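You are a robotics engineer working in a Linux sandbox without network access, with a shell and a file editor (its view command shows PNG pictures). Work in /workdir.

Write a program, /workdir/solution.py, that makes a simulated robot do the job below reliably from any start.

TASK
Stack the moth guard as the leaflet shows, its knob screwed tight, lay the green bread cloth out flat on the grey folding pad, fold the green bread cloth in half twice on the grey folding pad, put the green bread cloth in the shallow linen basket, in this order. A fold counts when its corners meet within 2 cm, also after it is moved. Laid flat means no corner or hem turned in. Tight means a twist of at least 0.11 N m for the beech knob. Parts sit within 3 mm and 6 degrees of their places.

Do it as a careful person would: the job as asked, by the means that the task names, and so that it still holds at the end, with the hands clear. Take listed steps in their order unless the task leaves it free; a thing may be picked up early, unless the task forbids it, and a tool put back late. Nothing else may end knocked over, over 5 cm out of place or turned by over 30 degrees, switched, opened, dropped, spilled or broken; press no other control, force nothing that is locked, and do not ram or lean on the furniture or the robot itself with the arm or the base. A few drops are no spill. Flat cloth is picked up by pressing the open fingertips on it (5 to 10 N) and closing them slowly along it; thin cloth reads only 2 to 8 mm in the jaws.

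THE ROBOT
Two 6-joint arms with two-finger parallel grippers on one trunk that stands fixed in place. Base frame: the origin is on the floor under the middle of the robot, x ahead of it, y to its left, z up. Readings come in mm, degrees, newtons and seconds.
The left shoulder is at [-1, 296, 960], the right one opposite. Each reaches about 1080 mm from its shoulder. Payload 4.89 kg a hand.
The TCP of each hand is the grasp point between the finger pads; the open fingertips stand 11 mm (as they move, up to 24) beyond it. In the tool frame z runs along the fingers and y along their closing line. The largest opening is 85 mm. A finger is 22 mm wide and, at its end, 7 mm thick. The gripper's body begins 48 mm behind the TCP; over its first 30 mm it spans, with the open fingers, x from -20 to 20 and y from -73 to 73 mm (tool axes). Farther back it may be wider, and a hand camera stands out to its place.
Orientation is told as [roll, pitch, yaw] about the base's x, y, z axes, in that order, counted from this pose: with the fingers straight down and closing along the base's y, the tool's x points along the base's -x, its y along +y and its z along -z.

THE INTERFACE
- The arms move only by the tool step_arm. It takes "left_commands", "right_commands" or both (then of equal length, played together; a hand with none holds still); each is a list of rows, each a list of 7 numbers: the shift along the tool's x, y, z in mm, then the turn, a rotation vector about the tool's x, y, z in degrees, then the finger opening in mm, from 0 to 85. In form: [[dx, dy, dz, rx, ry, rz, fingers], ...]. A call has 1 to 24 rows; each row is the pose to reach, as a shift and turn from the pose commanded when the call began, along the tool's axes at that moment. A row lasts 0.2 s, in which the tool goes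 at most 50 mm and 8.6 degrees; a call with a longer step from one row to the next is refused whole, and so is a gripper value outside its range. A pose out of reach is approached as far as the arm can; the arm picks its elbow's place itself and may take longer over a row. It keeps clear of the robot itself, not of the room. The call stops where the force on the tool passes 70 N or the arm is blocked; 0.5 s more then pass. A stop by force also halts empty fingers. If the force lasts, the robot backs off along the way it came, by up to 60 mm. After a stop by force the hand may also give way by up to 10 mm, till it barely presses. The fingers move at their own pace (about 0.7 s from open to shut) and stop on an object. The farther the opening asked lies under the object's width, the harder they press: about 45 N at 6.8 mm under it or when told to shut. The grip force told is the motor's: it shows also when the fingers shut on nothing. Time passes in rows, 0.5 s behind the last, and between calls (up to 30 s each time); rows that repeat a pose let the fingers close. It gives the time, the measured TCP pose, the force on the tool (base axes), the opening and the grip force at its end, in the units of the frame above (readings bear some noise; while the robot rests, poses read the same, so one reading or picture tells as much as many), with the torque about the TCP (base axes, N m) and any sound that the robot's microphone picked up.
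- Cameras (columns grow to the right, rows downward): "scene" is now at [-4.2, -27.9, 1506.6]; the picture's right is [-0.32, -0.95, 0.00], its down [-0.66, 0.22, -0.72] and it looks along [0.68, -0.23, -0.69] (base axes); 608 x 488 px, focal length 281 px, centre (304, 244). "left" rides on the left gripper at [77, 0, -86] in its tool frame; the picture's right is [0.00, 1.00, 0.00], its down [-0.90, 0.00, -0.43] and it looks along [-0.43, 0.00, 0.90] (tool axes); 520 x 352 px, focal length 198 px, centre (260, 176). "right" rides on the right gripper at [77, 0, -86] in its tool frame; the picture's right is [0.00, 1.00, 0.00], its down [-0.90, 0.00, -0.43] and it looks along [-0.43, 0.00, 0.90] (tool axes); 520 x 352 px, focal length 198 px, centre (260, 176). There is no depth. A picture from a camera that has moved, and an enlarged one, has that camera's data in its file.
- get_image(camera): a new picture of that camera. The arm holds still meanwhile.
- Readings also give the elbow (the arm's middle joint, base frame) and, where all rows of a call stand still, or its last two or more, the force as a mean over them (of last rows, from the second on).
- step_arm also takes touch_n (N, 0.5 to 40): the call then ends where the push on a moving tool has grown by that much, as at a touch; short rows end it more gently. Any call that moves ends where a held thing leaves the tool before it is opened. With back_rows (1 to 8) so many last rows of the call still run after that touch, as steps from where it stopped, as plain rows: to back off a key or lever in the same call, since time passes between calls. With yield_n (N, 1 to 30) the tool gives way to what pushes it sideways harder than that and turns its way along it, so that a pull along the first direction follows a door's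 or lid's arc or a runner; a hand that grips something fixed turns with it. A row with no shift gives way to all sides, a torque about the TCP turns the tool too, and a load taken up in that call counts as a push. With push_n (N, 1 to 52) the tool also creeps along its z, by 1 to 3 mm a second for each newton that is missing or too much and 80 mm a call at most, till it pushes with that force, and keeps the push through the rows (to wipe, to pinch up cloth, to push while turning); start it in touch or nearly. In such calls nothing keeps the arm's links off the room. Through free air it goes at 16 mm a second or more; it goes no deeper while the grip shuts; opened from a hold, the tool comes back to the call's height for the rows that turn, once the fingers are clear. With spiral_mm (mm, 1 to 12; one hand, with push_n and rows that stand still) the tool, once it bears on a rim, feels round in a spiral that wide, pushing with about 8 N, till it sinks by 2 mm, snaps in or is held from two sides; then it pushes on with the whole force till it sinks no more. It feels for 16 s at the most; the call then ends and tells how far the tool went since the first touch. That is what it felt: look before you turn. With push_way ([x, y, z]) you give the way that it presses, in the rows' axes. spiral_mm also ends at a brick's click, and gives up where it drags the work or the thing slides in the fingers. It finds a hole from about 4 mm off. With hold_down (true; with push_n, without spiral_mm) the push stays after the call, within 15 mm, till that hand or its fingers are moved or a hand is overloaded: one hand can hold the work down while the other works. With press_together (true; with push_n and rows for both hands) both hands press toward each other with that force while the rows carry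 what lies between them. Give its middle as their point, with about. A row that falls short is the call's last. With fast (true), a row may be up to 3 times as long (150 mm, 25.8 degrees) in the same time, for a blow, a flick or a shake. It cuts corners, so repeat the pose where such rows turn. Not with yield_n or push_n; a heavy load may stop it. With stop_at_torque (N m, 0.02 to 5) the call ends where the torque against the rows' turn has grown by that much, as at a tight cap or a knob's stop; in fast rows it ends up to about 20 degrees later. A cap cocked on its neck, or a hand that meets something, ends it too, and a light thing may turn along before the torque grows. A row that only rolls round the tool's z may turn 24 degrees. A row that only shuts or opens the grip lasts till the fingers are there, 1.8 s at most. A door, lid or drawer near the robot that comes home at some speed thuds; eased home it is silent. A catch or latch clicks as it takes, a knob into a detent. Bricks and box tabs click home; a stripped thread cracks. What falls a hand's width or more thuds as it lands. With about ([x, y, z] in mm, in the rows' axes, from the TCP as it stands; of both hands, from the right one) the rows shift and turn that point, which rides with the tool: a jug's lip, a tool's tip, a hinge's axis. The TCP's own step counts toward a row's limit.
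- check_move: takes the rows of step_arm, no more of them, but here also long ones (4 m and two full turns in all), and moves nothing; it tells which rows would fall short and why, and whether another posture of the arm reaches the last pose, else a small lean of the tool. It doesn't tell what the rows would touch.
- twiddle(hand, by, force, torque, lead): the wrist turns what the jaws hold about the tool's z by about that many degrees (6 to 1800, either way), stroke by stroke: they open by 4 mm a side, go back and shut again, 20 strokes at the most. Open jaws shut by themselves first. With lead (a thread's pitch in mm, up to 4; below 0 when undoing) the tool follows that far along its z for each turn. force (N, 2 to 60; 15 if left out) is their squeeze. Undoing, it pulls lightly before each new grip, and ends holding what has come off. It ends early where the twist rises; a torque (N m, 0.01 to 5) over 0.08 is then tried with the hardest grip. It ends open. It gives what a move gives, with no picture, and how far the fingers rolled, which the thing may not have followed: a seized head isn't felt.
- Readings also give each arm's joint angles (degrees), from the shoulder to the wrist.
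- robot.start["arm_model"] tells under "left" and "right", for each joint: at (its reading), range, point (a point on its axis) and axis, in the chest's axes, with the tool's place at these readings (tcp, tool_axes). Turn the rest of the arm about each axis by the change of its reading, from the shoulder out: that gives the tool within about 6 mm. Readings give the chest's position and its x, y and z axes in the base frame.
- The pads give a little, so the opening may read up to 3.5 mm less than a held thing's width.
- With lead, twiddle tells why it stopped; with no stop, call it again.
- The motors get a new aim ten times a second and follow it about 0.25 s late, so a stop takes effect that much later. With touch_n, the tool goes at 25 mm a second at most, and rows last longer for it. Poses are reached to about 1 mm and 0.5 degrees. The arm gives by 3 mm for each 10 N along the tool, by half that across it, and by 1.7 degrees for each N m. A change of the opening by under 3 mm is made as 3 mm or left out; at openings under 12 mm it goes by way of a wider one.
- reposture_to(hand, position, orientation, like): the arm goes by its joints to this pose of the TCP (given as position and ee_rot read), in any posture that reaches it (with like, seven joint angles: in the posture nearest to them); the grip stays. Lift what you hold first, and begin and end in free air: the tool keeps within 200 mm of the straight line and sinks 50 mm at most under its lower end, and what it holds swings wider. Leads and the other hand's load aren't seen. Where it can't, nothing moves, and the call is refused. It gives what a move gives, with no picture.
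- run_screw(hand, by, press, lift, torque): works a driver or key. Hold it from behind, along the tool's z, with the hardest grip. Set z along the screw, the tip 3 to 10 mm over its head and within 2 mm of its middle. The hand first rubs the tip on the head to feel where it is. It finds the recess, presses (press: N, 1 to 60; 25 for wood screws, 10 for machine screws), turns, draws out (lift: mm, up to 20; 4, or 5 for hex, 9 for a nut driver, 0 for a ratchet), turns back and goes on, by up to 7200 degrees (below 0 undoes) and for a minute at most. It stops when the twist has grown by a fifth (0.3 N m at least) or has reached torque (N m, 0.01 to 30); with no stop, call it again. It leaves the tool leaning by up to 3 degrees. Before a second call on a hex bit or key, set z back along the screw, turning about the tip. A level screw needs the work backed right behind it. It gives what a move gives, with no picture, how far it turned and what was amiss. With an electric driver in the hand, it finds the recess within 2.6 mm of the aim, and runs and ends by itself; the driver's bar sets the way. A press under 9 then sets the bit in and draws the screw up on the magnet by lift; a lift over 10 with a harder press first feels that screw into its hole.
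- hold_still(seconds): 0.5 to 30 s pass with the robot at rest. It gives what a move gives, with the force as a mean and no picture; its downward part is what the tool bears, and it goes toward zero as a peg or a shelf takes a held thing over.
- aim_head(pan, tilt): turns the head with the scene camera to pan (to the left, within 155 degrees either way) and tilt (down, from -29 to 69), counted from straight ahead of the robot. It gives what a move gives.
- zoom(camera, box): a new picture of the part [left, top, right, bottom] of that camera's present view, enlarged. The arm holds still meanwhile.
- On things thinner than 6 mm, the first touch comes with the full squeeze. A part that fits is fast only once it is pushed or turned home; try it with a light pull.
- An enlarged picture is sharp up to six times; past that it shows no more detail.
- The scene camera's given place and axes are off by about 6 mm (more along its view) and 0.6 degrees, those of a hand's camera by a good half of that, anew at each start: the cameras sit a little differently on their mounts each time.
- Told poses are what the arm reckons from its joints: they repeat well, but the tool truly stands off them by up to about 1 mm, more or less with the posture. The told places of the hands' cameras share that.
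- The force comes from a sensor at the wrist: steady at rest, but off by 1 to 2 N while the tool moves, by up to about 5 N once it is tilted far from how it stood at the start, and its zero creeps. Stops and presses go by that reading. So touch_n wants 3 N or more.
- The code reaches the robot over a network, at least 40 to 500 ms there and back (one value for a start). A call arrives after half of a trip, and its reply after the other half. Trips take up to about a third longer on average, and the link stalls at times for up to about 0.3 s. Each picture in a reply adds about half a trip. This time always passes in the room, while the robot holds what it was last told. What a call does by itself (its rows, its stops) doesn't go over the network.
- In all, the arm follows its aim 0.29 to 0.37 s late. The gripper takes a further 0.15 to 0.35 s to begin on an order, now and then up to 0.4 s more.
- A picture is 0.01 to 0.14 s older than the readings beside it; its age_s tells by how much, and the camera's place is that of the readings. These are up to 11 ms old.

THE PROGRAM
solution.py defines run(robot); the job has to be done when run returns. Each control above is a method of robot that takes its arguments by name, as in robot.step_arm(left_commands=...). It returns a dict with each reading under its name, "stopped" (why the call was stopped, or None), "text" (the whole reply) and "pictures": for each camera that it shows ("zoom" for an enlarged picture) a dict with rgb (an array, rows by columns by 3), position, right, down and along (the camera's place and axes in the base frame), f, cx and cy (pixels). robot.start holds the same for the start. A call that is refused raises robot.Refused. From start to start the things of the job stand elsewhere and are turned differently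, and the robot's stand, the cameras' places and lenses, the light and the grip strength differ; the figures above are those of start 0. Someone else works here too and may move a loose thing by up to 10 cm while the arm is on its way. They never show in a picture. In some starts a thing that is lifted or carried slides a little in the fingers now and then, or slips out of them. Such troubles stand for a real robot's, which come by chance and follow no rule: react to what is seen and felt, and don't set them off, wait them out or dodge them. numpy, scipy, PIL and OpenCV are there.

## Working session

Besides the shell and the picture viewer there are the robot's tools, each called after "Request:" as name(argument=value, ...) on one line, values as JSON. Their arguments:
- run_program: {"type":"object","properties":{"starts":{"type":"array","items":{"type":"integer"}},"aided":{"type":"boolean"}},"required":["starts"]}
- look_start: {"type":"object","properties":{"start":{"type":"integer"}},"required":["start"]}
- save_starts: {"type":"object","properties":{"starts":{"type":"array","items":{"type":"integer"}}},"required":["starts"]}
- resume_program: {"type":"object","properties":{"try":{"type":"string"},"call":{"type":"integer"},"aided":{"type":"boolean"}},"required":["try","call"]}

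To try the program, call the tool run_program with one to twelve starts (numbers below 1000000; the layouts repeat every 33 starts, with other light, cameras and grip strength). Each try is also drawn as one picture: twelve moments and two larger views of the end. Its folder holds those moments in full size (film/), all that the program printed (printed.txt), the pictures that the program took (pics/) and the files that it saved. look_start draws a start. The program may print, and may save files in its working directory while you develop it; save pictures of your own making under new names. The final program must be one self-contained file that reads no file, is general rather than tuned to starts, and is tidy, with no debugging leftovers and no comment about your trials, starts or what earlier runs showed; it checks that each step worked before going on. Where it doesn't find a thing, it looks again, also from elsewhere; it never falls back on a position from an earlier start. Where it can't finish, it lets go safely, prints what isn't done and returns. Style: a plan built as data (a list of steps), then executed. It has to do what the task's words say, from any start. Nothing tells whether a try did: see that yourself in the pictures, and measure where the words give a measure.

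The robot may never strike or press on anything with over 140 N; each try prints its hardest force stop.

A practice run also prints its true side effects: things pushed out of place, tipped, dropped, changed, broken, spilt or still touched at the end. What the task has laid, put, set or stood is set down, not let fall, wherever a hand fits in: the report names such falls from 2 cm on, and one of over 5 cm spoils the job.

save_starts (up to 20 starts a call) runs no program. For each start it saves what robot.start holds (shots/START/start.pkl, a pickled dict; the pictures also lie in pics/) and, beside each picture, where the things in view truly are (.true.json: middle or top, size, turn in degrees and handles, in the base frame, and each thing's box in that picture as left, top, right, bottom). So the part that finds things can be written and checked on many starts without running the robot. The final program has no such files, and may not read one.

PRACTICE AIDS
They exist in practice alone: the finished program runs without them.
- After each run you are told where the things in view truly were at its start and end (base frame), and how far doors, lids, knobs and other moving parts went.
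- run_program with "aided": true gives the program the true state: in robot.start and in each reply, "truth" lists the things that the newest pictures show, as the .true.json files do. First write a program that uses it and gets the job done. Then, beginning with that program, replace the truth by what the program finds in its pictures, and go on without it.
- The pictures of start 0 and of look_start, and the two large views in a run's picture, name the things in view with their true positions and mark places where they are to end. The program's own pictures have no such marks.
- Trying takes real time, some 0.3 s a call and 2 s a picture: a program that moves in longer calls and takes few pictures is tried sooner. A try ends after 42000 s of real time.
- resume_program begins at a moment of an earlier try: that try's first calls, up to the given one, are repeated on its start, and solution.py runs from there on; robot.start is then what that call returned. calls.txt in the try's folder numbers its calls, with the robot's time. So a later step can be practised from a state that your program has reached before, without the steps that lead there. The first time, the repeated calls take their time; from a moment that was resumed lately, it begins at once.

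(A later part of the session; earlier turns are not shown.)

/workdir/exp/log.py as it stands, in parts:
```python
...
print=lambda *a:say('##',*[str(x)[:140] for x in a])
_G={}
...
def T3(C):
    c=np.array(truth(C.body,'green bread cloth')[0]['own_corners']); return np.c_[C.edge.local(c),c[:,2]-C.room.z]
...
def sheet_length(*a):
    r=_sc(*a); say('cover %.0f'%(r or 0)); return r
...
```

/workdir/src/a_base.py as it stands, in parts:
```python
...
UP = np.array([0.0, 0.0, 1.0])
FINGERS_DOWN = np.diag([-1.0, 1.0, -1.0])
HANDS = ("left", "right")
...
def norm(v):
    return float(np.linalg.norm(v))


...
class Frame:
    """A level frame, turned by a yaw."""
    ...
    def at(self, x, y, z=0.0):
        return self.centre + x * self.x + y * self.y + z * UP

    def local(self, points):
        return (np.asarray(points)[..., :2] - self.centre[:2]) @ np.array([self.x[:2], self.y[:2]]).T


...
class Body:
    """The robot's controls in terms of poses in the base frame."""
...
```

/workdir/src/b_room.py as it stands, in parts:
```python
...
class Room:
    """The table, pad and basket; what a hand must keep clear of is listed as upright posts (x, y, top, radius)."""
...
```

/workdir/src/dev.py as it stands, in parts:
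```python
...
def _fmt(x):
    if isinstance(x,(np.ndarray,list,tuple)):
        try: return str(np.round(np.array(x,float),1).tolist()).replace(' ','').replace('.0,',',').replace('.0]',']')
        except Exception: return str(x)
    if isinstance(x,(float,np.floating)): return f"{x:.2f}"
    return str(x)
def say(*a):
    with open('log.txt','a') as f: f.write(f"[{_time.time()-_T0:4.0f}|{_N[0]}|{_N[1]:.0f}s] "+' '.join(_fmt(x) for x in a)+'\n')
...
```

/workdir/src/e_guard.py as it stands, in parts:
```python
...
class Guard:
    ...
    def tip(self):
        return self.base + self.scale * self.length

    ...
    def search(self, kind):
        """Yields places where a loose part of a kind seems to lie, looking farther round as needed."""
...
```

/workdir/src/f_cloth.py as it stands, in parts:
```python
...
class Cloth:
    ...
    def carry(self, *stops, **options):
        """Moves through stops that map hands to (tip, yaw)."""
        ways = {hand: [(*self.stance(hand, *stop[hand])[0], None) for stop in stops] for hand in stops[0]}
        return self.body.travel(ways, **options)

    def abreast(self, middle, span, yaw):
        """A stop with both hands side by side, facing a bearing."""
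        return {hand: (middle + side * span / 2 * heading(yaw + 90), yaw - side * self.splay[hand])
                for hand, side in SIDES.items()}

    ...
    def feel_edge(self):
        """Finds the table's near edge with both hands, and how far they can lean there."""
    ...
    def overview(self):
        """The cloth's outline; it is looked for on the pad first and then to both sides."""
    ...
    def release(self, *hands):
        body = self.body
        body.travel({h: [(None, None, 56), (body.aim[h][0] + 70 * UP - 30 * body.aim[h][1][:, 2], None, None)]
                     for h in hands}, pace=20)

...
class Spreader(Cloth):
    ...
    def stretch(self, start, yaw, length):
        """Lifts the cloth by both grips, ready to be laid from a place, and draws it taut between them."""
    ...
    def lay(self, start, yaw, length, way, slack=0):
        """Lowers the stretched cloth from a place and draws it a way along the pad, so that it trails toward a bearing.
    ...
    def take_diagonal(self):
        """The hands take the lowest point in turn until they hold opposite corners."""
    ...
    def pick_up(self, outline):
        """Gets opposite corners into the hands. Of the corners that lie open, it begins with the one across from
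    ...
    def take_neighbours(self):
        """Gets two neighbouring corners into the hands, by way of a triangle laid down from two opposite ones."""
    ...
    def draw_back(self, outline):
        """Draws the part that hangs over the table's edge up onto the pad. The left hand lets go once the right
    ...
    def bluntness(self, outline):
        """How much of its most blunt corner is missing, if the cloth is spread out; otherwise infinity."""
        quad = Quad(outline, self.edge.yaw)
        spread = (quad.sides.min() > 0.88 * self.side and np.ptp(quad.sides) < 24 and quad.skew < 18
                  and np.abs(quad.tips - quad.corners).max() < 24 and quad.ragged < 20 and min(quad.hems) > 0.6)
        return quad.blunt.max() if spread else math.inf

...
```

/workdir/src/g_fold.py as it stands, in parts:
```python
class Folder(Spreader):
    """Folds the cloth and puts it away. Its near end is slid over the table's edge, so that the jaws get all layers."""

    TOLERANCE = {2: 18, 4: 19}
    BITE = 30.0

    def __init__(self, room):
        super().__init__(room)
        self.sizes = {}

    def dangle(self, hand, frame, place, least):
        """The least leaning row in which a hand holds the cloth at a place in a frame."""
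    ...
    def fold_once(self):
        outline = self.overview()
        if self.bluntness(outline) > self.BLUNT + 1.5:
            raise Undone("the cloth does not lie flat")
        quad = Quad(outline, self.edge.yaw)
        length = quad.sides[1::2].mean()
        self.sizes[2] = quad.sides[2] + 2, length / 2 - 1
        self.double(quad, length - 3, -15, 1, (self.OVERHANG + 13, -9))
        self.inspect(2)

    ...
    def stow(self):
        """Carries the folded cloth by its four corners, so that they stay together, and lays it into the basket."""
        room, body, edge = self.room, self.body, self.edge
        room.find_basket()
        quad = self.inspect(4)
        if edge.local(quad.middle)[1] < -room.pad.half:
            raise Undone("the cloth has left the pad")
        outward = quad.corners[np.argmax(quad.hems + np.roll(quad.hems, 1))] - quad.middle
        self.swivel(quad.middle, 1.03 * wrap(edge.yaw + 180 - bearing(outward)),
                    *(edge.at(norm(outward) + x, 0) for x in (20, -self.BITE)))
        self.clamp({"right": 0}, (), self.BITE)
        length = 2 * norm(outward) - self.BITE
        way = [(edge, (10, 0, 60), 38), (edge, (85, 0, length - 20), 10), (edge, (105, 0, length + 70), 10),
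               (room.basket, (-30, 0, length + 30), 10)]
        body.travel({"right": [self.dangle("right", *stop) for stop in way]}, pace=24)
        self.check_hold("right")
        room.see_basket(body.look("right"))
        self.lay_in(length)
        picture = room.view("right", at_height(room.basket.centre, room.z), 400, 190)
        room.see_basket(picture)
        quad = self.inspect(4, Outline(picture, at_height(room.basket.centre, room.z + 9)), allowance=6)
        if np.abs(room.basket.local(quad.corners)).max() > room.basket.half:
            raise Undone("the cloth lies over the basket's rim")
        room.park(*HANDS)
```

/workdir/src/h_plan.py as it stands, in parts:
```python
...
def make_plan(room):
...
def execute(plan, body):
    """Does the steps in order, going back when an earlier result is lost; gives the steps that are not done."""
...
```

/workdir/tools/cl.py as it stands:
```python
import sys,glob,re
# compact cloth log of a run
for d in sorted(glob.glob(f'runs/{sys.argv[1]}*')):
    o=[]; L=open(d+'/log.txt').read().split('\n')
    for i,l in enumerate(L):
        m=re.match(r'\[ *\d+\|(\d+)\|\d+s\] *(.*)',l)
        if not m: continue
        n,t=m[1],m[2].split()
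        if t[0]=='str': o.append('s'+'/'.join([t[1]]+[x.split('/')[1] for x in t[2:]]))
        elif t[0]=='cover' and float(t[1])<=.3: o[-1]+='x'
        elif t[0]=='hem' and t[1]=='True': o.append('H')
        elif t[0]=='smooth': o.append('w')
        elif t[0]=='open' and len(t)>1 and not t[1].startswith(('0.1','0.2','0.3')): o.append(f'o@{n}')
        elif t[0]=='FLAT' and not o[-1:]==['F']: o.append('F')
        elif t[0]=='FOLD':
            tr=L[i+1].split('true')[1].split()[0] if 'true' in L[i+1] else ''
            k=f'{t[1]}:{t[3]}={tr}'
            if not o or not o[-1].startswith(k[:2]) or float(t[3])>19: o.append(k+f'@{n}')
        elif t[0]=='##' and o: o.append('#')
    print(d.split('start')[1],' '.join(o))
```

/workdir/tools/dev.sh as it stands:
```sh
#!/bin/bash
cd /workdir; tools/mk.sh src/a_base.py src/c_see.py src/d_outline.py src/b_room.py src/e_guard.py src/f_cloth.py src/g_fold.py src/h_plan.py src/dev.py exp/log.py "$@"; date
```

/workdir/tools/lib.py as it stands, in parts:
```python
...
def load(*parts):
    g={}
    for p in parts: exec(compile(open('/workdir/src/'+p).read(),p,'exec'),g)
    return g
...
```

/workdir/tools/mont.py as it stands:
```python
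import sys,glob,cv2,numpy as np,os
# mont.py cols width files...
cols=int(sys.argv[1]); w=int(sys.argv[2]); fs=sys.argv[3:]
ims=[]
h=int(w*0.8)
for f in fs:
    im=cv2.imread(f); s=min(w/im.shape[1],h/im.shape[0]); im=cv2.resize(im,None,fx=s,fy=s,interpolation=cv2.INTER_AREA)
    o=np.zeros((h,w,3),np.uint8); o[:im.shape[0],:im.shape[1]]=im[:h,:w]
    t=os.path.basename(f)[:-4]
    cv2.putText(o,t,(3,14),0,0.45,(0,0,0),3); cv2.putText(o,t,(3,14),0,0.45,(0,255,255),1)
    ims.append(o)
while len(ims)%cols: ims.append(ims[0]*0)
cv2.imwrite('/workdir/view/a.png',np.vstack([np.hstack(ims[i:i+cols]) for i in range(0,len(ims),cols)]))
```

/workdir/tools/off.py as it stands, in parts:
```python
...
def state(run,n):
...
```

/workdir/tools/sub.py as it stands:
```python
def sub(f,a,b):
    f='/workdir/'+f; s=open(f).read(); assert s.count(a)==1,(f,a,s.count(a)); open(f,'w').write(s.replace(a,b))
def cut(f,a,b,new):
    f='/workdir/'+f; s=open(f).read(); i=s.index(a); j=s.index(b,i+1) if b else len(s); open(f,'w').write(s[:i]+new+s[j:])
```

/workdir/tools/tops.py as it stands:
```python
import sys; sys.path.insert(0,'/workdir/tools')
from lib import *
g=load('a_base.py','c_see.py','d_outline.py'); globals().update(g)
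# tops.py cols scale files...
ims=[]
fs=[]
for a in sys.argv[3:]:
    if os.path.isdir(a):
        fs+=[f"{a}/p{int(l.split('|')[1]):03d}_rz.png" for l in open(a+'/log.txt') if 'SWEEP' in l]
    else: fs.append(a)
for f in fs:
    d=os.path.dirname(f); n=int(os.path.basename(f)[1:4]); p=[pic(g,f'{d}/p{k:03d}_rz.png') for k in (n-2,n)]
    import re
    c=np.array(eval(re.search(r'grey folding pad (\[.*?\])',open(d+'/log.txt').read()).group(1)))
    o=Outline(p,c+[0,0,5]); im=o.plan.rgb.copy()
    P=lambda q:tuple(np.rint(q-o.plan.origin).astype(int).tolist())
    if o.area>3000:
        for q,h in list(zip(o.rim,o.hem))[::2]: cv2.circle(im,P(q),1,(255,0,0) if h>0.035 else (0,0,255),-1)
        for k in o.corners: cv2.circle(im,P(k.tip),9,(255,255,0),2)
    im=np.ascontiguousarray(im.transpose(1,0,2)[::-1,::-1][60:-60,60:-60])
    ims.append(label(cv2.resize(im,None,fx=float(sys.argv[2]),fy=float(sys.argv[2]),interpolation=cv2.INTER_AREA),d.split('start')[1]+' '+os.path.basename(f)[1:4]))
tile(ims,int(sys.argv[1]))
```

```bash
cd /workdir && rm -f view/a.png; f() { echo runs/056_start$1/p$2_rz.png; }; python3 tools/tops.py 5 0.58 $(f 825 344) $(f 836 347) $(f 847 334) $(f 855 443) $(f 855 706) $(f 825 391) $(f 847 381) $(f 842 490) $(f 854 294) $(f 855 604) $(f 855 644) $(f 825 746) $(f 847 617) $(f 825 337) $(f 847 327) 2>&1 | tail -3; cat tools/trace.py
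```

```text
    m=json.load(open(f[:-4]+'.json')); m['rgb']=cv2.imread(f)[...,::-1]
                ~~~~^^^^^^^^^^^^^^^^
FileNotFoundError: [Errno 2] No such file or directory: 'runs/056_start825/p335_rz.json'
import sys,re; sys.path.insert(0,'tools')
from lib import *
g=load('a_base.py'); globals().update(g)
# trace.py run:lo-hi ... corners and hand tips in the edge frame
for a in sys.argv[1:]:
    r,w=a.split(':'); d='runs/'+r.replace('_','_start'); ns=[n for x in w.split(',') for n in range(int(x.split('-')[0]),int(x.split('-')[-1])+1)]
    l=open(d+'/state.txt').readlines()[-1]; m=re.search(r"'edge':_fr\(np.array\((\[.*?\])\),([-\d.e]+)",l); E=Frame(np.array(eval(m[1])),float(m[2])); print(a,re.search(r"'lean':(\{.*?\})",l)[1])
    f=lambda p:','.join(f'{v:.0f}' for v in (*E.local(p),p[2]-E.centre[2]))
    for l in open(d+'/calls.jsonl'):
        r=json.loads(l)
        if r['n'] in ns:
            t=[t for t in r.get('truth') or [] if 'own_corners' in t]; o=[]
            for h in HANDS:
                ax=Rotation.from_euler('xyz',r[h+'_ee_rot'],degrees=True).as_matrix()@FINGERS_DOWN if h+'_ee_rot' in r else None
                if ax is not None: o.append(f"{h[0].upper()} {f(np.array(r[h+'_position'])+24*ax[:,2])} w{r[h+'_grip_width']:.1f}")
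            print(r['n'],*o,'|',*([f(np.array(c)) for c in t[0]['own_corners']] if t else []))
```

View /workdir/view/a.png

```text
The path /workdir/view/a.png does not exist. Please provide a valid path.
```

```bash
cd /workdir; rm -f view/a.png; f() { echo runs/056_start$1/p$2_rz.png; }; python3 tools/tops.py 5 0.58 $(f 825 344) $(f 836 347) $(f 847 334) $(f 855 443) $(f 855 706) $(f 825 391) $(f 847 381) $(f 842 490) $(f 854 294) $(f 855 604) $(f 855 644) $(f 825 746) $(f 847 617) 2>&1 | tail -3
```

```text
(no output)
```

View /workdir/view/a.png

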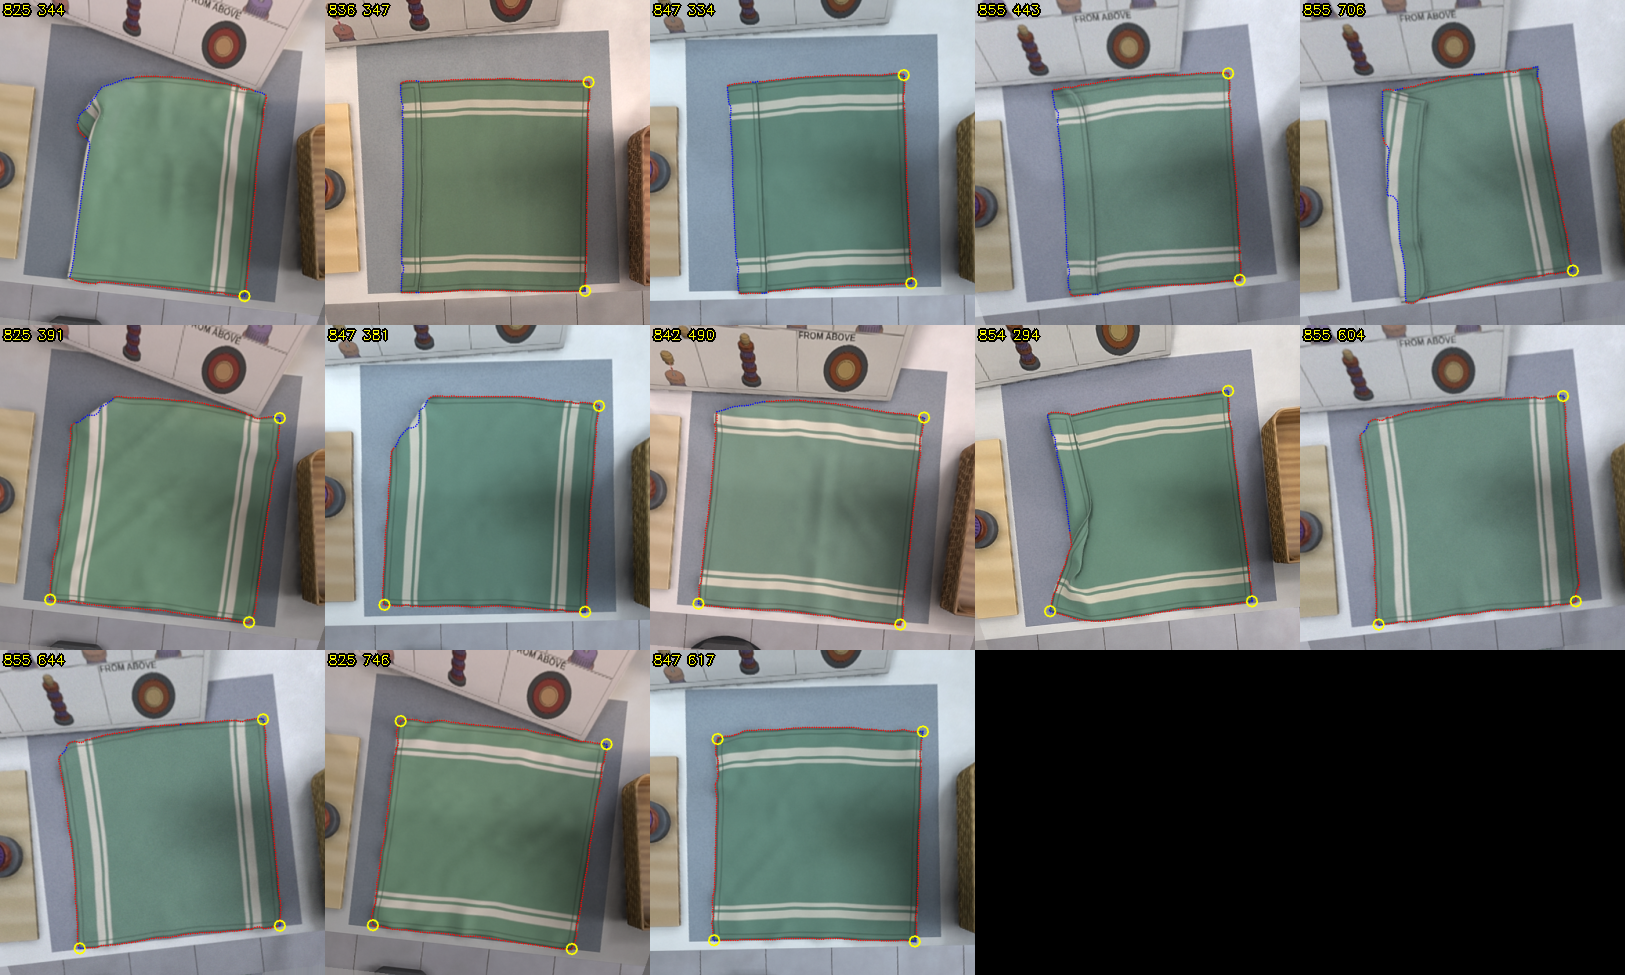

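```bash
cd /workdir && cat > tools/hang.py <<'E'
import sys,re; sys.path.insert(0,'tools')
from lib import *
g=load('a_base.py'); globals().update(g)
# for every lay from neighbours: bottom-left corner relative to left tip while hanging, held corner offset, outcome
f=lambda v:','.join(f'{x:.0f}' for x in np.atleast_1d(v))
out=[]
for d in sorted(sum((glob.glob(f'runs/{a}_*') for a in sys.argv[1:]),[])):
    if not os.path.exists(d+'/state.txt'): continue
    l=open(d+'/state.txt').readlines()[-1]; m=re.search(r"'edge':_fr\(np.array\((\[.*?\])\),([-\d.e]+)",l)
    if not m: continue
    E=Frame(np.array(eval(m[1])),float(m[2])); R={r['n']:r for r in map(json.loads,open(d+'/calls.jsonl'))}
    def C(n):
        c=np.array([t for t in R[n]['truth'] if 'own_corners' in t][0]['own_corners']); return np.c_[E.local(c),c[:,2]-E.centre[2]]
    def H(n,h):
        ax=Rotation.from_euler('xyz',R[n][h+'_ee_rot'],degrees=True).as_matrix()@FINGERS_DOWN; p=np.array(R[n][h+'_position'])+24*ax[:,2]; return np.r_[E.local(p),p[2]-E.centre[2]]
    n0=None; hem=False; k=0
    for l in open(d+'/log.txt'):
        t=l.split('] ',1)[1].split()
        if t[0]=='hem': hem=t[1]=='True'
        if t[0]=='took': hem=False
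        if t[0]=='cover' and float(t[1])>1: n0=int(l.split('|')[1]); k+=1
        if t[0]=='##': n0=None
        if t[0] in('open','FLAT') and n0:
            c=C(n0); L,Rr=H(n0-1,'left'),H(n0-1,'right'); o=np.argsort(c[:,2]); bl,br=o[:2][np.argsort(-c[o[:2],1])]; tl,tr=o[2:][np.argsort(-c[o[2:],1])]
            if not hem: out.append((float(t[1]),d,n0,f"{d[5:8]}_{d[-3:]}:{n0} #{k} span {norm(L-Rr):.0f} w{R[n0-1]['left_grip_width']:.1f} tl {f(c[tl]-L)} bl {f((c[bl]-L)[:2])} br {f((c[br]-Rr)[:2])} {t[0]} {t[1]}"))
            n0=None
out.sort()
if __name__=='__main__':
    for o in out: print(o[3])
    pickle.dump(out,open('/tmp/hang.pkl','wb'))
E
python3 tools/hang.py 042 048 056
```

```text
048_769:297 #1 span 294 w1.2 tl -24,8,21 bl 6,42 br -22,17 open 0.75
048_768:373 #2 span 284 w1.4 tl -19,17,35 bl 35,10 br 25,37 open 0.77
042_728:449 #2 span 296 w2.5 tl 2,4,11 bl -20,-8 br 20,37 open 0.79
056_855:679 #4 span 317 w1.9 tl -7,2,4 bl 5,-97 br 1,53 open 0.81
056_825:317 #1 span 287 w1.4 tl -20,2,1 bl -50,2 br -3,11 open 0.82
042_745:316 #1 span 308 w1.6 tl -21,1,2 bl 70,-40 br 9,43 open 0.83
042_747:307 #1 span 324 w2.1 tl -16,1,8 bl 22,-125 br 23,35 open 0.83
042_734:314 #1 span 302 w1.6 tl -22,0,3 bl 24,-90 br 29,25 open 0.84
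056_847:307 #1 span 322 w1.9 tl -18,-0,-2 bl 97,-68 br 18,33 open 0.84
056_855:416 #1 span 306 w2.3 tl -21,2,1 bl 97,-43 br 23,26 open 0.84
048_768:318 #1 span 305 w1.4 tl -18,1,2 bl 103,-30 br 31,45 open 0.87
048_785:380 #2 span 286 w1.7 tl -15,1,0 bl -18,19 br 28,-3 open 0.87
056_854:267 #1 span 332 w1.7 tl -7,-1,-8 bl 112,-11 br 11,35 open 0.87
042_728:293 #1 span 290 w2.0 tl -12,1,-4 bl -30,20 br -5,-0 open 0.88
042_728:504 #3 span 331 w2.0 tl -13,-2,-10 bl 123,24 br 27,53 open 0.90
056_836:320 #1 span 327 w2.1 tl -8,1,3 bl 95,-41 br 8,34 open 0.91
048_782:436 #3 span 303 w2.1 tl -15,3,6 bl -6,13 br -19,-21 open 0.93
048_782:754 #7 span 304 w2.1 tl -17,1,3 bl 9,5 br 6,-11 open 0.93
042_741:569 #3 span 297 w1.7 tl -16,3,3 bl -4,33 br 18,49 open 0.94
042_727:619 #2 span 307 w2.0 tl -20,3,9 bl -6,30 br 14,19 open 0.95
042_727:742 #4 span 312 w1.6 tl -19,4,13 bl 34,35 br 14,28 open 0.95
042_728:684 #4 span 294 w1.5 tl -20,4,2 bl 46,36 br -10,12 FLAT 0.95
048_782:320 #1 span 312 w1.5 tl -16,4,10 bl 45,37 br -2,14 open 0.95
056_847:362 #2 span 314 w2.3 tl 22,7,-8 bl 0,5 br 12,68 open 0.95
042_745:376 #2 span 274 w1.2 tl -31,10,31 bl 67,32 br -0,20 FLAT 0.96
048_774:545 #2 span 313 w1.6 tl -25,1,-3 bl -12,64 br 1,30 open 0.96
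048_786:325 #1 span 316 w2.1 tl -20,-1,-3 bl -16,-4 br 16,32 open 0.96
056_825:372 #2 span 316 w1.4 tl -13,-0,-3 bl -11,16 br 51,37 open 0.96
042_727:311 #1 span 286 w2.0 tl -21,0,-4 bl -20,35 br 2,15 FLAT 0.97
042_727:818 #5 span 316 w2.0 tl -10,0,-1 bl 54,59 br 0,33 FLAT 0.97
042_732:302 #1 span 315 w1.5 tl -20,2,5 bl 117,-25 br -2,32 open 0.97
042_741:772 #4 span 270 w1.7 tl -20,1,-4 bl 24,33 br 10,-14 open 0.97
048_769:352 #2 span 312 w1.7 tl -16,2,3 bl 49,41 br 32,18 open 0.97
048_791:410 #2 span 316 w1.5 tl -21,4,15 bl 82,41 br 37,33 FLAT 0.97
056_825:713 #4 span 286 w2.9 tl 8,0,5 bl 50,33 br 5,0 FLAT 0.97
056_842:463 #2 span 300 w1.6 tl -19,4,6 bl -54,34 br -16,30 open 0.97
042_741:219 #1 span 286 w2.0 tl -16,4,4 bl -4,50 br 31,-7 FLAT 0.98
042_742:295 #1 span 333 w2.0 tl -9,-1,-7 bl 40,24 br 22,18 FLAT 0.98
042_744:351 #1 span 311 w1.7 tl -15,2,4 bl 27,69 br 9,33 FLAT 0.98
048_761:315 #1 span 315 w1.9 tl -18,4,7 bl 45,46 br 11,29 open 0.98
048_768:513 #4 span 326 w1.4 tl 3,-1,0 bl 8,69 br 4,42 FLAT 0.98
048_774:322 #1 span 326 w1.6 tl -8,-2,-8 bl 20,26 br 2,8 open 0.98
048_791:312 #1 span 309 w1.5 tl -9,2,11 bl 47,30 br -8,5 FLAT 0.98
056_847:598 #5 span 319 w1.9 tl -14,1,2 bl 22,27 br 45,4 FLAT 0.98
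056_855:585 #2 span 314 w1.5 tl -17,4,10 bl -5,8 br 3,-15 open 0.98
042_734:382 #2 span 336 w1.9 tl -6,1,8 bl -6,25 br -5,8 FLAT 0.99
042_736:404 #1 span 286 w1.6 tl -3,-2,-9 bl 11,36 br 5,-7 FLAT 0.99
042_747:383 #2 span 317 w2.1 tl -17,1,6 bl 19,47 br 6,16 FLAT 0.99
048_760:309 #1 span 327 w2.0 tl -7,-0,-3 bl 34,5 br -18,-14 FLAT 0.99
048_769:399 #3 span 314 w1.7 tl -16,0,-1 bl 13,18 br 7,-6 open 0.99
048_781:309 #1 span 311 w1.9 tl -16,3,5 bl 119,6 br 15,28 FLAT 0.99
048_788:261 #1 span 334 w1.6 tl -10,-2,-10 bl 71,-44 br 19,49 FLAT 0.99
048_788:595 #2 span 336 w2.0 tl -6,2,4 bl 106,1 br 36,25 FLAT 0.99
056_832:305 #1 span 316 w2.0 tl -19,1,5 bl 22,-100 br 10,26 FLAT 0.99
056_838:307 #1 span 313 w1.5 tl -20,4,5 bl 121,2 br -7,27 FLAT 0.99
056_842:697 #4 span 320 w1.9 tl -14,2,1 bl 94,-9 br 19,34 FLAT 0.99
056_848:416 #2 span 306 w1.9 tl -16,2,6 bl 22,50 br 5,10 FLAT 0.99
056_850:312 #1 span 319 w1.5 tl -13,4,14 bl -13,54 br 9,26 FLAT 0.99
042_729:303 #1 span 327 w1.6 tl -7,-0,-5 bl 107,19 br 11,26 FLAT 1.00
042_740:421 #1 span 314 w2.0 tl -2,-1,-3 bl 2,30 br -3,-4 FLAT 1.00
048_787:407 #1 span 307 w2.1 tl -17,1,10 bl 33,35 br -1,-14 FLAT 1.00
056_830:322 #1 span 300 w1.4 tl -15,1,6 bl -3,42 br -20,10 FLAT 1.00
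056_836:403 #2 span 312 w2.1 tl -17,3,6 bl 9,47 br -3,18 FLAT 1.00
```

```bash
cd /workdir && for r in 041 042 048 054 056; do python3 tools/cl.py $r; done > /tmp/cl.txt; python3 - <<'E'
import re,glob
out=[]
for d in sorted(sum((glob.glob(f'/workdir/runs/{a}_*') for a in ('041','042','048','054','056')),[])):
    try: L=open(d+'/log.txt').read().split('\n')
    except: continue
    seq=[]
    for i,l in enumerate(L):
        if 'FOLD' in l and 'true' in L[i+1]:
            t=l.split('FOLD')[1].split(); tr=L[i+1].split('true')[1].split()[0]; seq.append((int(t[0]),int(t[2]),max(eval(tr)) if tr[0]=='[' else int(tr)))
        if '##' in l or 'LEFT' in l or 'TIME' in l:
            f=[s for s in seq if s[0]==4]
            if f: out.append((f[0][1],f"{d[-3:]} 2:{seq[0][1]}={seq[0][2]} 4:{f[0][1]}={f[0][2]}"+(f" end {f[-1][1]}={f[-1][2]}" if len(f)>2 else '')))
            elif seq: out.append((99+seq[0][1],f"{d[-3:]} 2:{seq[0][1]}={seq[0][2]}"))
            seq=[]
print(' | '.join(o[1] for o in sorted(out)))
E
cat src/d_outline.py
```

```text
788 2:13=16 4:5=15 end 10=14 | 822 2:10=159 4:5=248 end 10=248 | 729 2:8=9 4:6=10 end 9=9 | 742 2:13=13 4:6=11 end 8=14 | 842 2:11=15 4:6=11 end 17=12 | 705 2:7=8 4:7=8 end 11=10 | 745 2:16=10 4:7=9 end 8=12 | 769 2:7=5 4:7=13 end 13=16 | 848 2:11=8 4:7=7 end 13=13 | 727 2:17=13 4:8=9 end 53=48 | 728 2:10=16 4:8=34 | 732 2:13=7 4:8=7 end 7=10 | 741 2:11=18 4:8=24 | 768 2:9=10 4:8=9 end 14=9 | 787 2:10=14 4:8=12 end 15=12 | 850 2:12=16 4:8=13 end 10=13 | 718 2:9=8 4:9=12 end 9=18 | 741 2:7=3 4:9=15 end 21=17 | 747 2:16=11 4:9=16 end 11=15 | 760 2:9=7 4:9=11 end 13=14 | 781 2:9=6 4:9=23 end 10=21 | 786 2:11=11 4:9=11 end 12=16 | 830 2:13=15 4:9=10 end 12=9 | 854 2:11=13 4:9=12 end 9=12 | 710 2:10=17 4:10=17 | 710 2:12=12 4:10=16 end 11=17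 | 736 2:8=11 4:10=9 end 13=43 | 710 2:11=16 4:11=16 | 710 2:11=16 4:11=16 | 710 2:11=17 4:11=17 | 713 2:10=7 4:11=25 end 26=66 | 713 2:11=9 4:11=15 end 12=14 | 734 2:9=12 4:11=16 end 10=13 | 774 2:9=8 4:11=20 end 8=18 | 706 2:13=9 4:12=13 end 16=10 | 744 2:10=15 4:12=11 end 13=39 | 832 2:11=10 4:12=15 end 10=14 | 740 2:5=7 4:13=12 end 12=13 | 693 2:6=5 4:14=19 end 20=53 | 697 2:10=16 4:14=10 end 15=9 | 702 2:10=17 4:14=20 end 12=15 | 761 2:15=11 4:14=14 end 15=17 | 717 2:12=19 4:15=14 end 7=10 | 838 2:12=11 4:15=12 end 10=13 | 700 2:10=8 4:16=16 end 20=14 | 791 2:10=13 4:16=11 end 6=9 | 836 2:18=22 4:16=22 end 14=18 | 788 2:7=2 4:19=24 | 825 2:15=15 4:21=11 | 842 2:16=16 4:24=16 | 825 2:16=20 4:43=29 | 723 2:6=16 | 727 2:8=15 | 695 2:9=9 | 774 2:14=17 | 702 2:17=17 | 791 2:18=28 | 847 2:18=16 | 803 2:24=21 | 803 2:36=14 | 700 2:176=9 | 713 2:185=15 | 774 2:226=24 | 727 2:313=23 | 741 2:332=9 | 693 2:359=12


# ---------------------------------------------------------------- seeing the cloth

class Corner:
    """A true corner of the cloth with the hems that leave it, anticlockwise (+1) and clockwise (-1)."""

    def __init__(self, tip, hems):
        self.tip, self.hems = tip, hems
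        self.way = {s: unit(h[min(len(h) - 1, 22)] - tip) for s, h in hems.items()}
        self.inward = unit(self.way[1] + self.way[-1])
        self.length = {s: 2.0 * (len(h) - 1) for s, h in hems.items()}


class Outline:
    """The cloth from above: its rim every 2 mm, which parts of that are hem, and its true corners."""

    def __init__(self, picture, centre):
        plan = self.plan = Plan(picture, centre, 340)
        light, over_red, over_blue = log_colours(plan.rgb)
        green = over_red + 0.45 * over_blue
        middle = plan.seen & (np.abs(plan.xy - centre[:2]).max(-1) < 215)
        plain = np.percentile(green[plan.seen], 35)
        tinted = green[middle & (green > plain + 0.14)]
        full = np.median(tinted) if tinted.size > 500 else plain + 0.3
        self.green = (green - plain) / (full - plain)
        self.light = light
        core = opened(self.green > 0.7, 4) & plan.seen
        yellow = over_red < (np.median(over_red[core]) - 0.35 if core.any() else 0)
        dyed = opened((self.green > 0.45) & ~yellow & plan.seen, 1)
        dyed = ndimage.binary_propagation(core, mask=closed(dyed, 9)) & dyed
        self.mask = ndimage.binary_fill_holes(largest(closed(dyed, 13)))
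        self.area = float(self.mask.sum())
        self.corners = []
        if self.area < 3000:
            return
        self.whole = not (ndimage.binary_dilation(self.mask, iterations=3) & ~plan.seen).any()
        self.middle = plan.xy[self.mask].mean(0)
        self.stripes = self.mask & opened(self.green < 0.4, 2)
        self.rim = self._trace()
        self.hem = self._hem_contrast()
        self.corners = self._find_corners()

    def _trace(self):
        found, _ = cv2.findContours(self.mask.astype(np.uint8), cv2.RETR_EXTERNAL, cv2.CHAIN_APPROX_NONE)
        rim = found[0][:, 0].astype(float)
        if cv2.contourArea(found[0], True) < 0:
            rim = rim[::-1]
        rim = ndimage.gaussian_filter1d(rim, 1.5, axis=0, mode="wrap")
        loop = np.vstack([rim, rim[:1]])
        run = np.r_[0, np.cumsum(np.linalg.norm(np.diff(loop, axis=0), axis=1))]
        marks = np.linspace(0, run[-1], int(run[-1] / 2), endpoint=False)
        return np.stack([np.interp(marks, run, loop[:, k]) for k in (0, 1)], -1) + self.plan.origin

    def _hem_contrast(self):
        """How plainly the stitched line of a hem runs beside each point of the rim."""
        smooth = ndimage.gaussian_filter1d(self.rim, 2.0, axis=0, mode="wrap")
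        ahead = np.roll(smooth, -2, 0) - np.roll(smooth, 2, 0)
        inward = left_of(ahead) / np.maximum(np.linalg.norm(ahead, axis=1, keepdims=True), 1e-6)
        depths = np.arange(2.0, 18.1, 0.5)
        strip = sample(self.light, smooth[:, None] + inward[:, None] * depths[:, None] - self.plan.origin)
        line = np.minimum(strip[:, :-14], strip[:, 14:]) - strip[:, 7:-7]
        line = ndimage.median_filter(ndimage.maximum_filter1d(line, 3, axis=1), (9, 1), mode="wrap")
        return line.max(1)

    def _find_corners(self):
        rim, count = self.rim, len(self.rim)
        ahead, behind = np.roll(rim, -12, 0) - np.roll(rim, -2, 0), np.roll(rim, 2, 0) - np.roll(rim, 12, 0)
        bend = np.degrees(np.arctan2((left_of(behind) * ahead).sum(1), (behind * ahead).sum(1)))
        jut = np.linalg.norm(rim - (np.roll(rim, 6, 0) + np.roll(rim, -6, 0)) / 2, axis=1) * np.sign(bend)
        peaks = np.flatnonzero((jut == ndimage.maximum_filter1d(jut, 15, mode="wrap")) & (bend > 58) & (bend < 122))
        kinks = (np.abs(bend) > 33) & (np.abs(jut) == ndimage.maximum_filter1d(np.abs(jut), 9, mode="wrap"))
        hemmed = self.hem > 0.035
        lost = ~ndimage.minimum_filter1d(ndimage.maximum_filter1d(hemmed, 13, mode="wrap"), 13, mode="wrap")
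        corners = []
        for peak in peaks:
            hems = {}
            for sense in (1, -1):
                order = (peak + sense * np.arange(min(count - 1, 190))) % count
                stops = np.flatnonzero((kinks | lost)[order[8:]])
                end = 8 + stops[0] if len(stops) else len(order) - 1
                near = np.flatnonzero(kinks[order[end:end + 8]])
                end += near[0] if len(near) else 0
                if end >= 16 and hemmed[order[7:16]].mean() > 0.6:
                    hems[sense] = rim[order[:end + 1]]
            if len(hems) == 2:
                corner = Corner(rim[peak], hems)
                spot = np.linalg.norm(self.plan.xy - corner.tip - 52 * corner.inward, axis=-1) < 36
                if self.stripes[spot].mean() > 0.06:
                    corners.append(corner)
        return corners


class Quad:
    """Four straight sides fitted to an outline. Seen toward a bearing, its corners are listed anticlockwise
    from the near left one, and its sides from the near one."""

    def __init__(self, outline, toward):
        rim = outline.rim
        yaw = toward + wrap(cv2.minAreaRect(rim.astype(np.float32))[2] - toward, 90)
        normals = np.array([heading(yaw + turned)[:2] for turned in (180, 270, 0, 90)])
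        offsets = (rim @ normals.T).max(0)
        for _ in range(6):
            apart = rim @ normals.T - offsets
            owner = np.argmax(apart, 1)
            for k in range(4):
                weights = (owner == k) / (1 + (apart[:, k] / 4) ** 2) + 1e-9
                across = np.linalg.eigh(np.cov(rim.T, aweights=weights, bias=True))[1][:, 0]
                normals[k] = across * np.sign(across @ normals[k])
                offsets[k] = np.average(rim, 0, weights) @ normals[k]
        self.corners = np.array([at_height(np.linalg.lstsq(normals[[k - 1, k]], offsets[[k - 1, k]], rcond=None)[0],
                                           outline.plan.z) for k in range(4)])
        self.sides = np.linalg.norm(np.roll(self.corners, -1, 0) - self.corners, axis=1)
        self.middle = self.corners.mean(0)
        self.yaw = bearing(self.corners[0] - self.corners[1]) - 90
        self.skew = abs(norm(self.corners[0] - self.corners[2]) - norm(self.corners[1] - self.corners[3]))
        self.tips = np.array([at_height(self._tip(rim, corner[:2]), outline.plan.z) for corner in self.corners])
        self.blunt = np.array([np.linalg.norm(rim - tip[:2], axis=1).min() for tip in self.tips])
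        self.ragged = np.abs((rim @ normals.T - offsets).max(1)).max()
        self.hems = [((outline.hem > 0.035) & (owner == k)).sum() / (1 + (owner == k).sum()) for k in range(4)]

    @staticmethod
    def _tip(rim, corner):
        """Where the stretches of the rim on both sides of a corner would meet."""
        nearest = np.argmin(np.linalg.norm(rim - corner, axis=1))
        runs = [rim[(nearest + sense * np.arange(9, 32)) % len(rim)] for sense in (1, -1)]
        normals = [np.linalg.eigh(np.cov(run.T))[1][:, 0] for run in runs]
        return corner + np.linalg.lstsq(normals, [n @ (run.mean(0) - corner) for n, run in zip(normals, runs)], 0.2)[0]


def cloth_edge(picture, start, end, outward, within):
    """How far outward of a line on the table the cloth's edge runs."""
    offsets = np.arange(-within, within, 0.5)
    pixels = picture.pixel(np.linspace(start, end, 25)[:, None] + offsets[:, None] * outward)
    seen = sample(np.pad(picture.free, 1).astype(float), pixels + 1) > 0.99
    green = np.where(seen, sample(tint(picture.rgb, "green"), pixels), np.nan)[:, seen.any(0)]
    if green.shape[1] > 20:
        green = np.nanpercentile(green, 65, axis=0)
        dyed = ndimage.binary_opening(green > np.percentile(green, 93) - 0.17, iterations=3)
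        if dyed.any() and not dyed[-8:].any():
            return offsets[seen.any(0)][dyed].max()
    raise Miss("the edge of the cloth is not where it should be")


def near_corner(picture, guess, yaw, side):
    """Where the cloth's near corner on a side lies, seen toward a bearing."""
    ahead, outward = heading(yaw), side * heading(yaw + 90)
    for first, last, within in ((20, 70, 45), (6, 30, 16)):
        guess = guess + outward * cloth_edge(picture, guess + first * ahead, guess + last * ahead, outward, within)
        guess = guess - ahead * cloth_edge(picture, guess - 5 * outward, guess - 0.8 * last * outward, -ahead, within)
    return guess


def silhouette(picture):
    """The pixels that show the hanging cloth."""
    green, over_red = tint(picture.rgb, "green"), log_colours(picture.rgb)[1]
    plain, full = np.percentile(green[picture.free], (50, 96))
    dyed = (green > plain + max(0.11, 0.42 * (full - plain))) & (over_red > np.median(over_red[picture.free]) + 0.04)
    dyed = opened(dyed & picture.free, 1)
    linked = cv2.dilate(dyed.astype(np.uint8), disc(12))
    return closed(dyed & ndimage.binary_propagation(opened(closed(dyed, 3), 12), mask=linked), 11)


def lowest_tip(pictures, grip, floor):
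    """The lowest tip of the cloth that hangs under a grip, or None. One of the pictures may miss it edge-on."""
    gaps = [cv2.distanceTransform((~np.pad(silhouette(p), 200)).astype(np.uint8), cv2.DIST_L2, 5) / p.f for p in pictures]
    upward = UP + 0.15 * unit(at_height(grip - pictures[-1].position, 0))
    low, high = at_height(grip - 150, floor), grip + [150, 150, -70]
    for cell in (4.0, 1.0):
        points = np.stack(np.meshgrid(*(np.arange(a, b, cell) for a, b in zip(low, high))), -1).reshape(-1, 3)
        apart = np.sort([sample(gap, picture.pixel(points) + 200) * np.linalg.norm(points - picture.position, axis=1)
                         for picture, gap in zip(pictures, gaps)], axis=0)
        astray = np.maximum(0, apart[1] - cell) + np.maximum(0, apart[2] - 28)
        best = np.argmin(points @ upward + 0.7 * apart.sum(0) + 3 * astray)
        low, high = points[best] - 14, points[best] + 14
    return points[best] if astray[best] < 10 else None


def sheet_length(picture, left, right):
    """How far a cloth hangs down from two grips, or None if it does not hang open under both."""
    across, down = np.meshgrid(np.arange(-220, 221, 4.0), np.arange(0, 430, 4.0))
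    points = (left + right) / 2 + across[..., None] * unit(right - left) - down[..., None] * UP
    green = sample(blurred(tint(picture.rgb, "green"), 1.5), picture.pixel(points))
    plain, full = np.median(green[down > 370]), np.percentile(green[(np.abs(across) < 90) & (np.abs(down - 70) < 35)], 60)
    cloth = largest(closed(opened(green > plain + max(0.1, (full - plain) / 2), 1), 6))
    columns = [np.abs(across - 95 * side) < 28 for side in (1, -1)]
    if min(cloth[column & (np.abs(down - 215) < 35)].mean() for column in columns) > 0.3:
        return np.clip(max(down[cloth & column].max() for column in columns), 270, 350)
    return None
```

```bash
cd /workdir; python3 - <<'E'
import sys; sys.path.insert(0,'tools')
from sub import *
sub('src/g_fold.py','(self.OVERHANG + 13, -9)','(self.OVERHANG + 13, -7)')
sub('src/g_fold.py','TOLERANCE = {2: 18, 4: 19}','TOLERANCE = {2: 17, 4: 16}')
sub('src/g_fold.py','allowance=6','allowance=8')
E
grep -E "FOLD|true|FLAT" runs/054_start822/log.txt | cut -c1-150 | tail -14; ls runs/054_start822/*rz.png | tail -12 | tr '\n' ' '; rm -f view/a.png; python3 tools/mont.py 3 400 $(ls runs/054_start822/*rz.png | tail -3)
```

```text
[2767|588|1271s] FLAT 0.32 [2,1,0,6] z [1,1,1,1]
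[2770|592|1274s] FLAT 0.32 [1,2,1,6] z [1,1,1,1]
[2873|619|1335s] FOLD 2 est 10 [365,183,370,180] sk8 bl8 rg6
[2873|619|1335s]    true [104,159] [[351,34],[281,-43],[104,16],[262,165]]
[2876|623|1339s] FOLD 2 est 10 [365,183,370,180] sk8 bl8 rg6
[2876|623|1339s]    true [104,159] [[351,34],[281,-43],[104,16],[262,165]]
[2896|631|1356s] FOLD 2 est 11 [180,356,182,371] sk2 bl8 rg3
[2896|631|1356s]    true [104,159] [[351,34],[281,-43],[104,16],[262,165]]
[3017|657|1412s] FOLD 4 est 5 [184,182,184,183] sk7 bl5 rg4
[3017|657|1412s]    true 248 [[102,-9],[32,-86],[-146,-27],[12,122]]
[3024|663|1420s] FOLD 4 est 5 [183,183,184,184] sk7 bl5 rg4
[3024|663|1420s]    true 248 [[102,-9],[32,-86],[-146,-27],[12,122]]
[3171|680|1468s] FOLD 4 est 10 [180,185,181,178] sk2 bl5 rg4
[3171|680|1468s]    true 248 [[102,-9],[32,-86],[-146,-27],[12,122]]
runs/054_start822/p592_rz.png runs/054_start822/p617_rz.png runs/054_start822/p619_rz.png runs/054_start822/p621_rz.png runs/054_start822/p623_rz.png runs/054_start822/p629_rz.png runs/054_start822/p631_rz.png runs/054_start822/p655_rz.png runs/054_start822/p657_rz.png runs/054_start822/p661_rz.png runs/054_start822/p663_rz.png runs/054_start822/p680_rz.png 
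```

View /workdir/view/a.png

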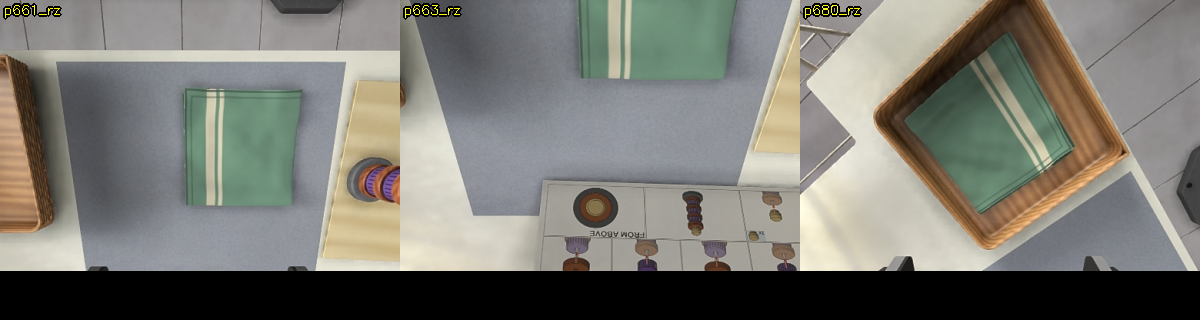

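```bash
cd /workdir && cat > exp/flap.py <<'E'
_LIMIT=2400
def _bl(s):
    c=T3(s); L=s.edge.local(s.tip('left')); o=np.argsort(c[:,2])[:2]; bl,br=o[np.argsort(-c[o,1])]; return c[bl,:2]-L
def _spread(self):
    pad, edge = self.room.pad, self.edge
    start = pad.at(70, -10)
    for _ in range(5):
        self.stretch(start, edge.yaw, self.side - 20)
        tips = [self.tip(h) for h in HANDS]
        look=lambda:self.body.look("scene", np.mean(tips, 0) - 200 * UP, 300)
        length = sheet_length(look(), *tips)
        if length:
            mid,span=np.mean(tips,0),self.span(); res=[(0,_bl(self))]
            for sp in (45,90,0,-45,0):
                self.splay['left']=sp
                self.carry(self.abreast(mid,span-8+sp/9,edge.yaw)); look(); res.append((sp,_bl(self)))
            say('SWEEPW',*[f"{a}:{_fmt(b.round())}" for a,b in res])
            self.splay['left']=max(res[1:],key=lambda r:r[1][1]-0.3*abs(r[1][0]-30))[0]
            self.stretch(start, edge.yaw, self.side - 20); look(); say('SWEEPW chosen',self.splay['left'],_bl(self).round())
            self.lay(start, edge.yaw, length, edge.local(start)[0] + max(74, length - 255))
            return self.release("right")
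        self.take_diagonal()
        self.take_neighbours()
def _run(robot):
    room=Room(Body(robot)); plan=make_plan(room); execute(plan[:2],room.body)
    c=room.pad.at(-70,275); room.posts['guard']=[(*c[:2],room.z+25,40),(*c[:2],room.z+175,35)]
    C=_G['C']; C.feel_edge(); room.posts.pop('cloth')
    C.pick_up(C.overview()); C.take_neighbours(); _spread(C); C.draw_back(C.overview()); C.bluntness(C.overview())
E
tools/dev.sh exp/flap.py
```

```text
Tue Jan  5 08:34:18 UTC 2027
```

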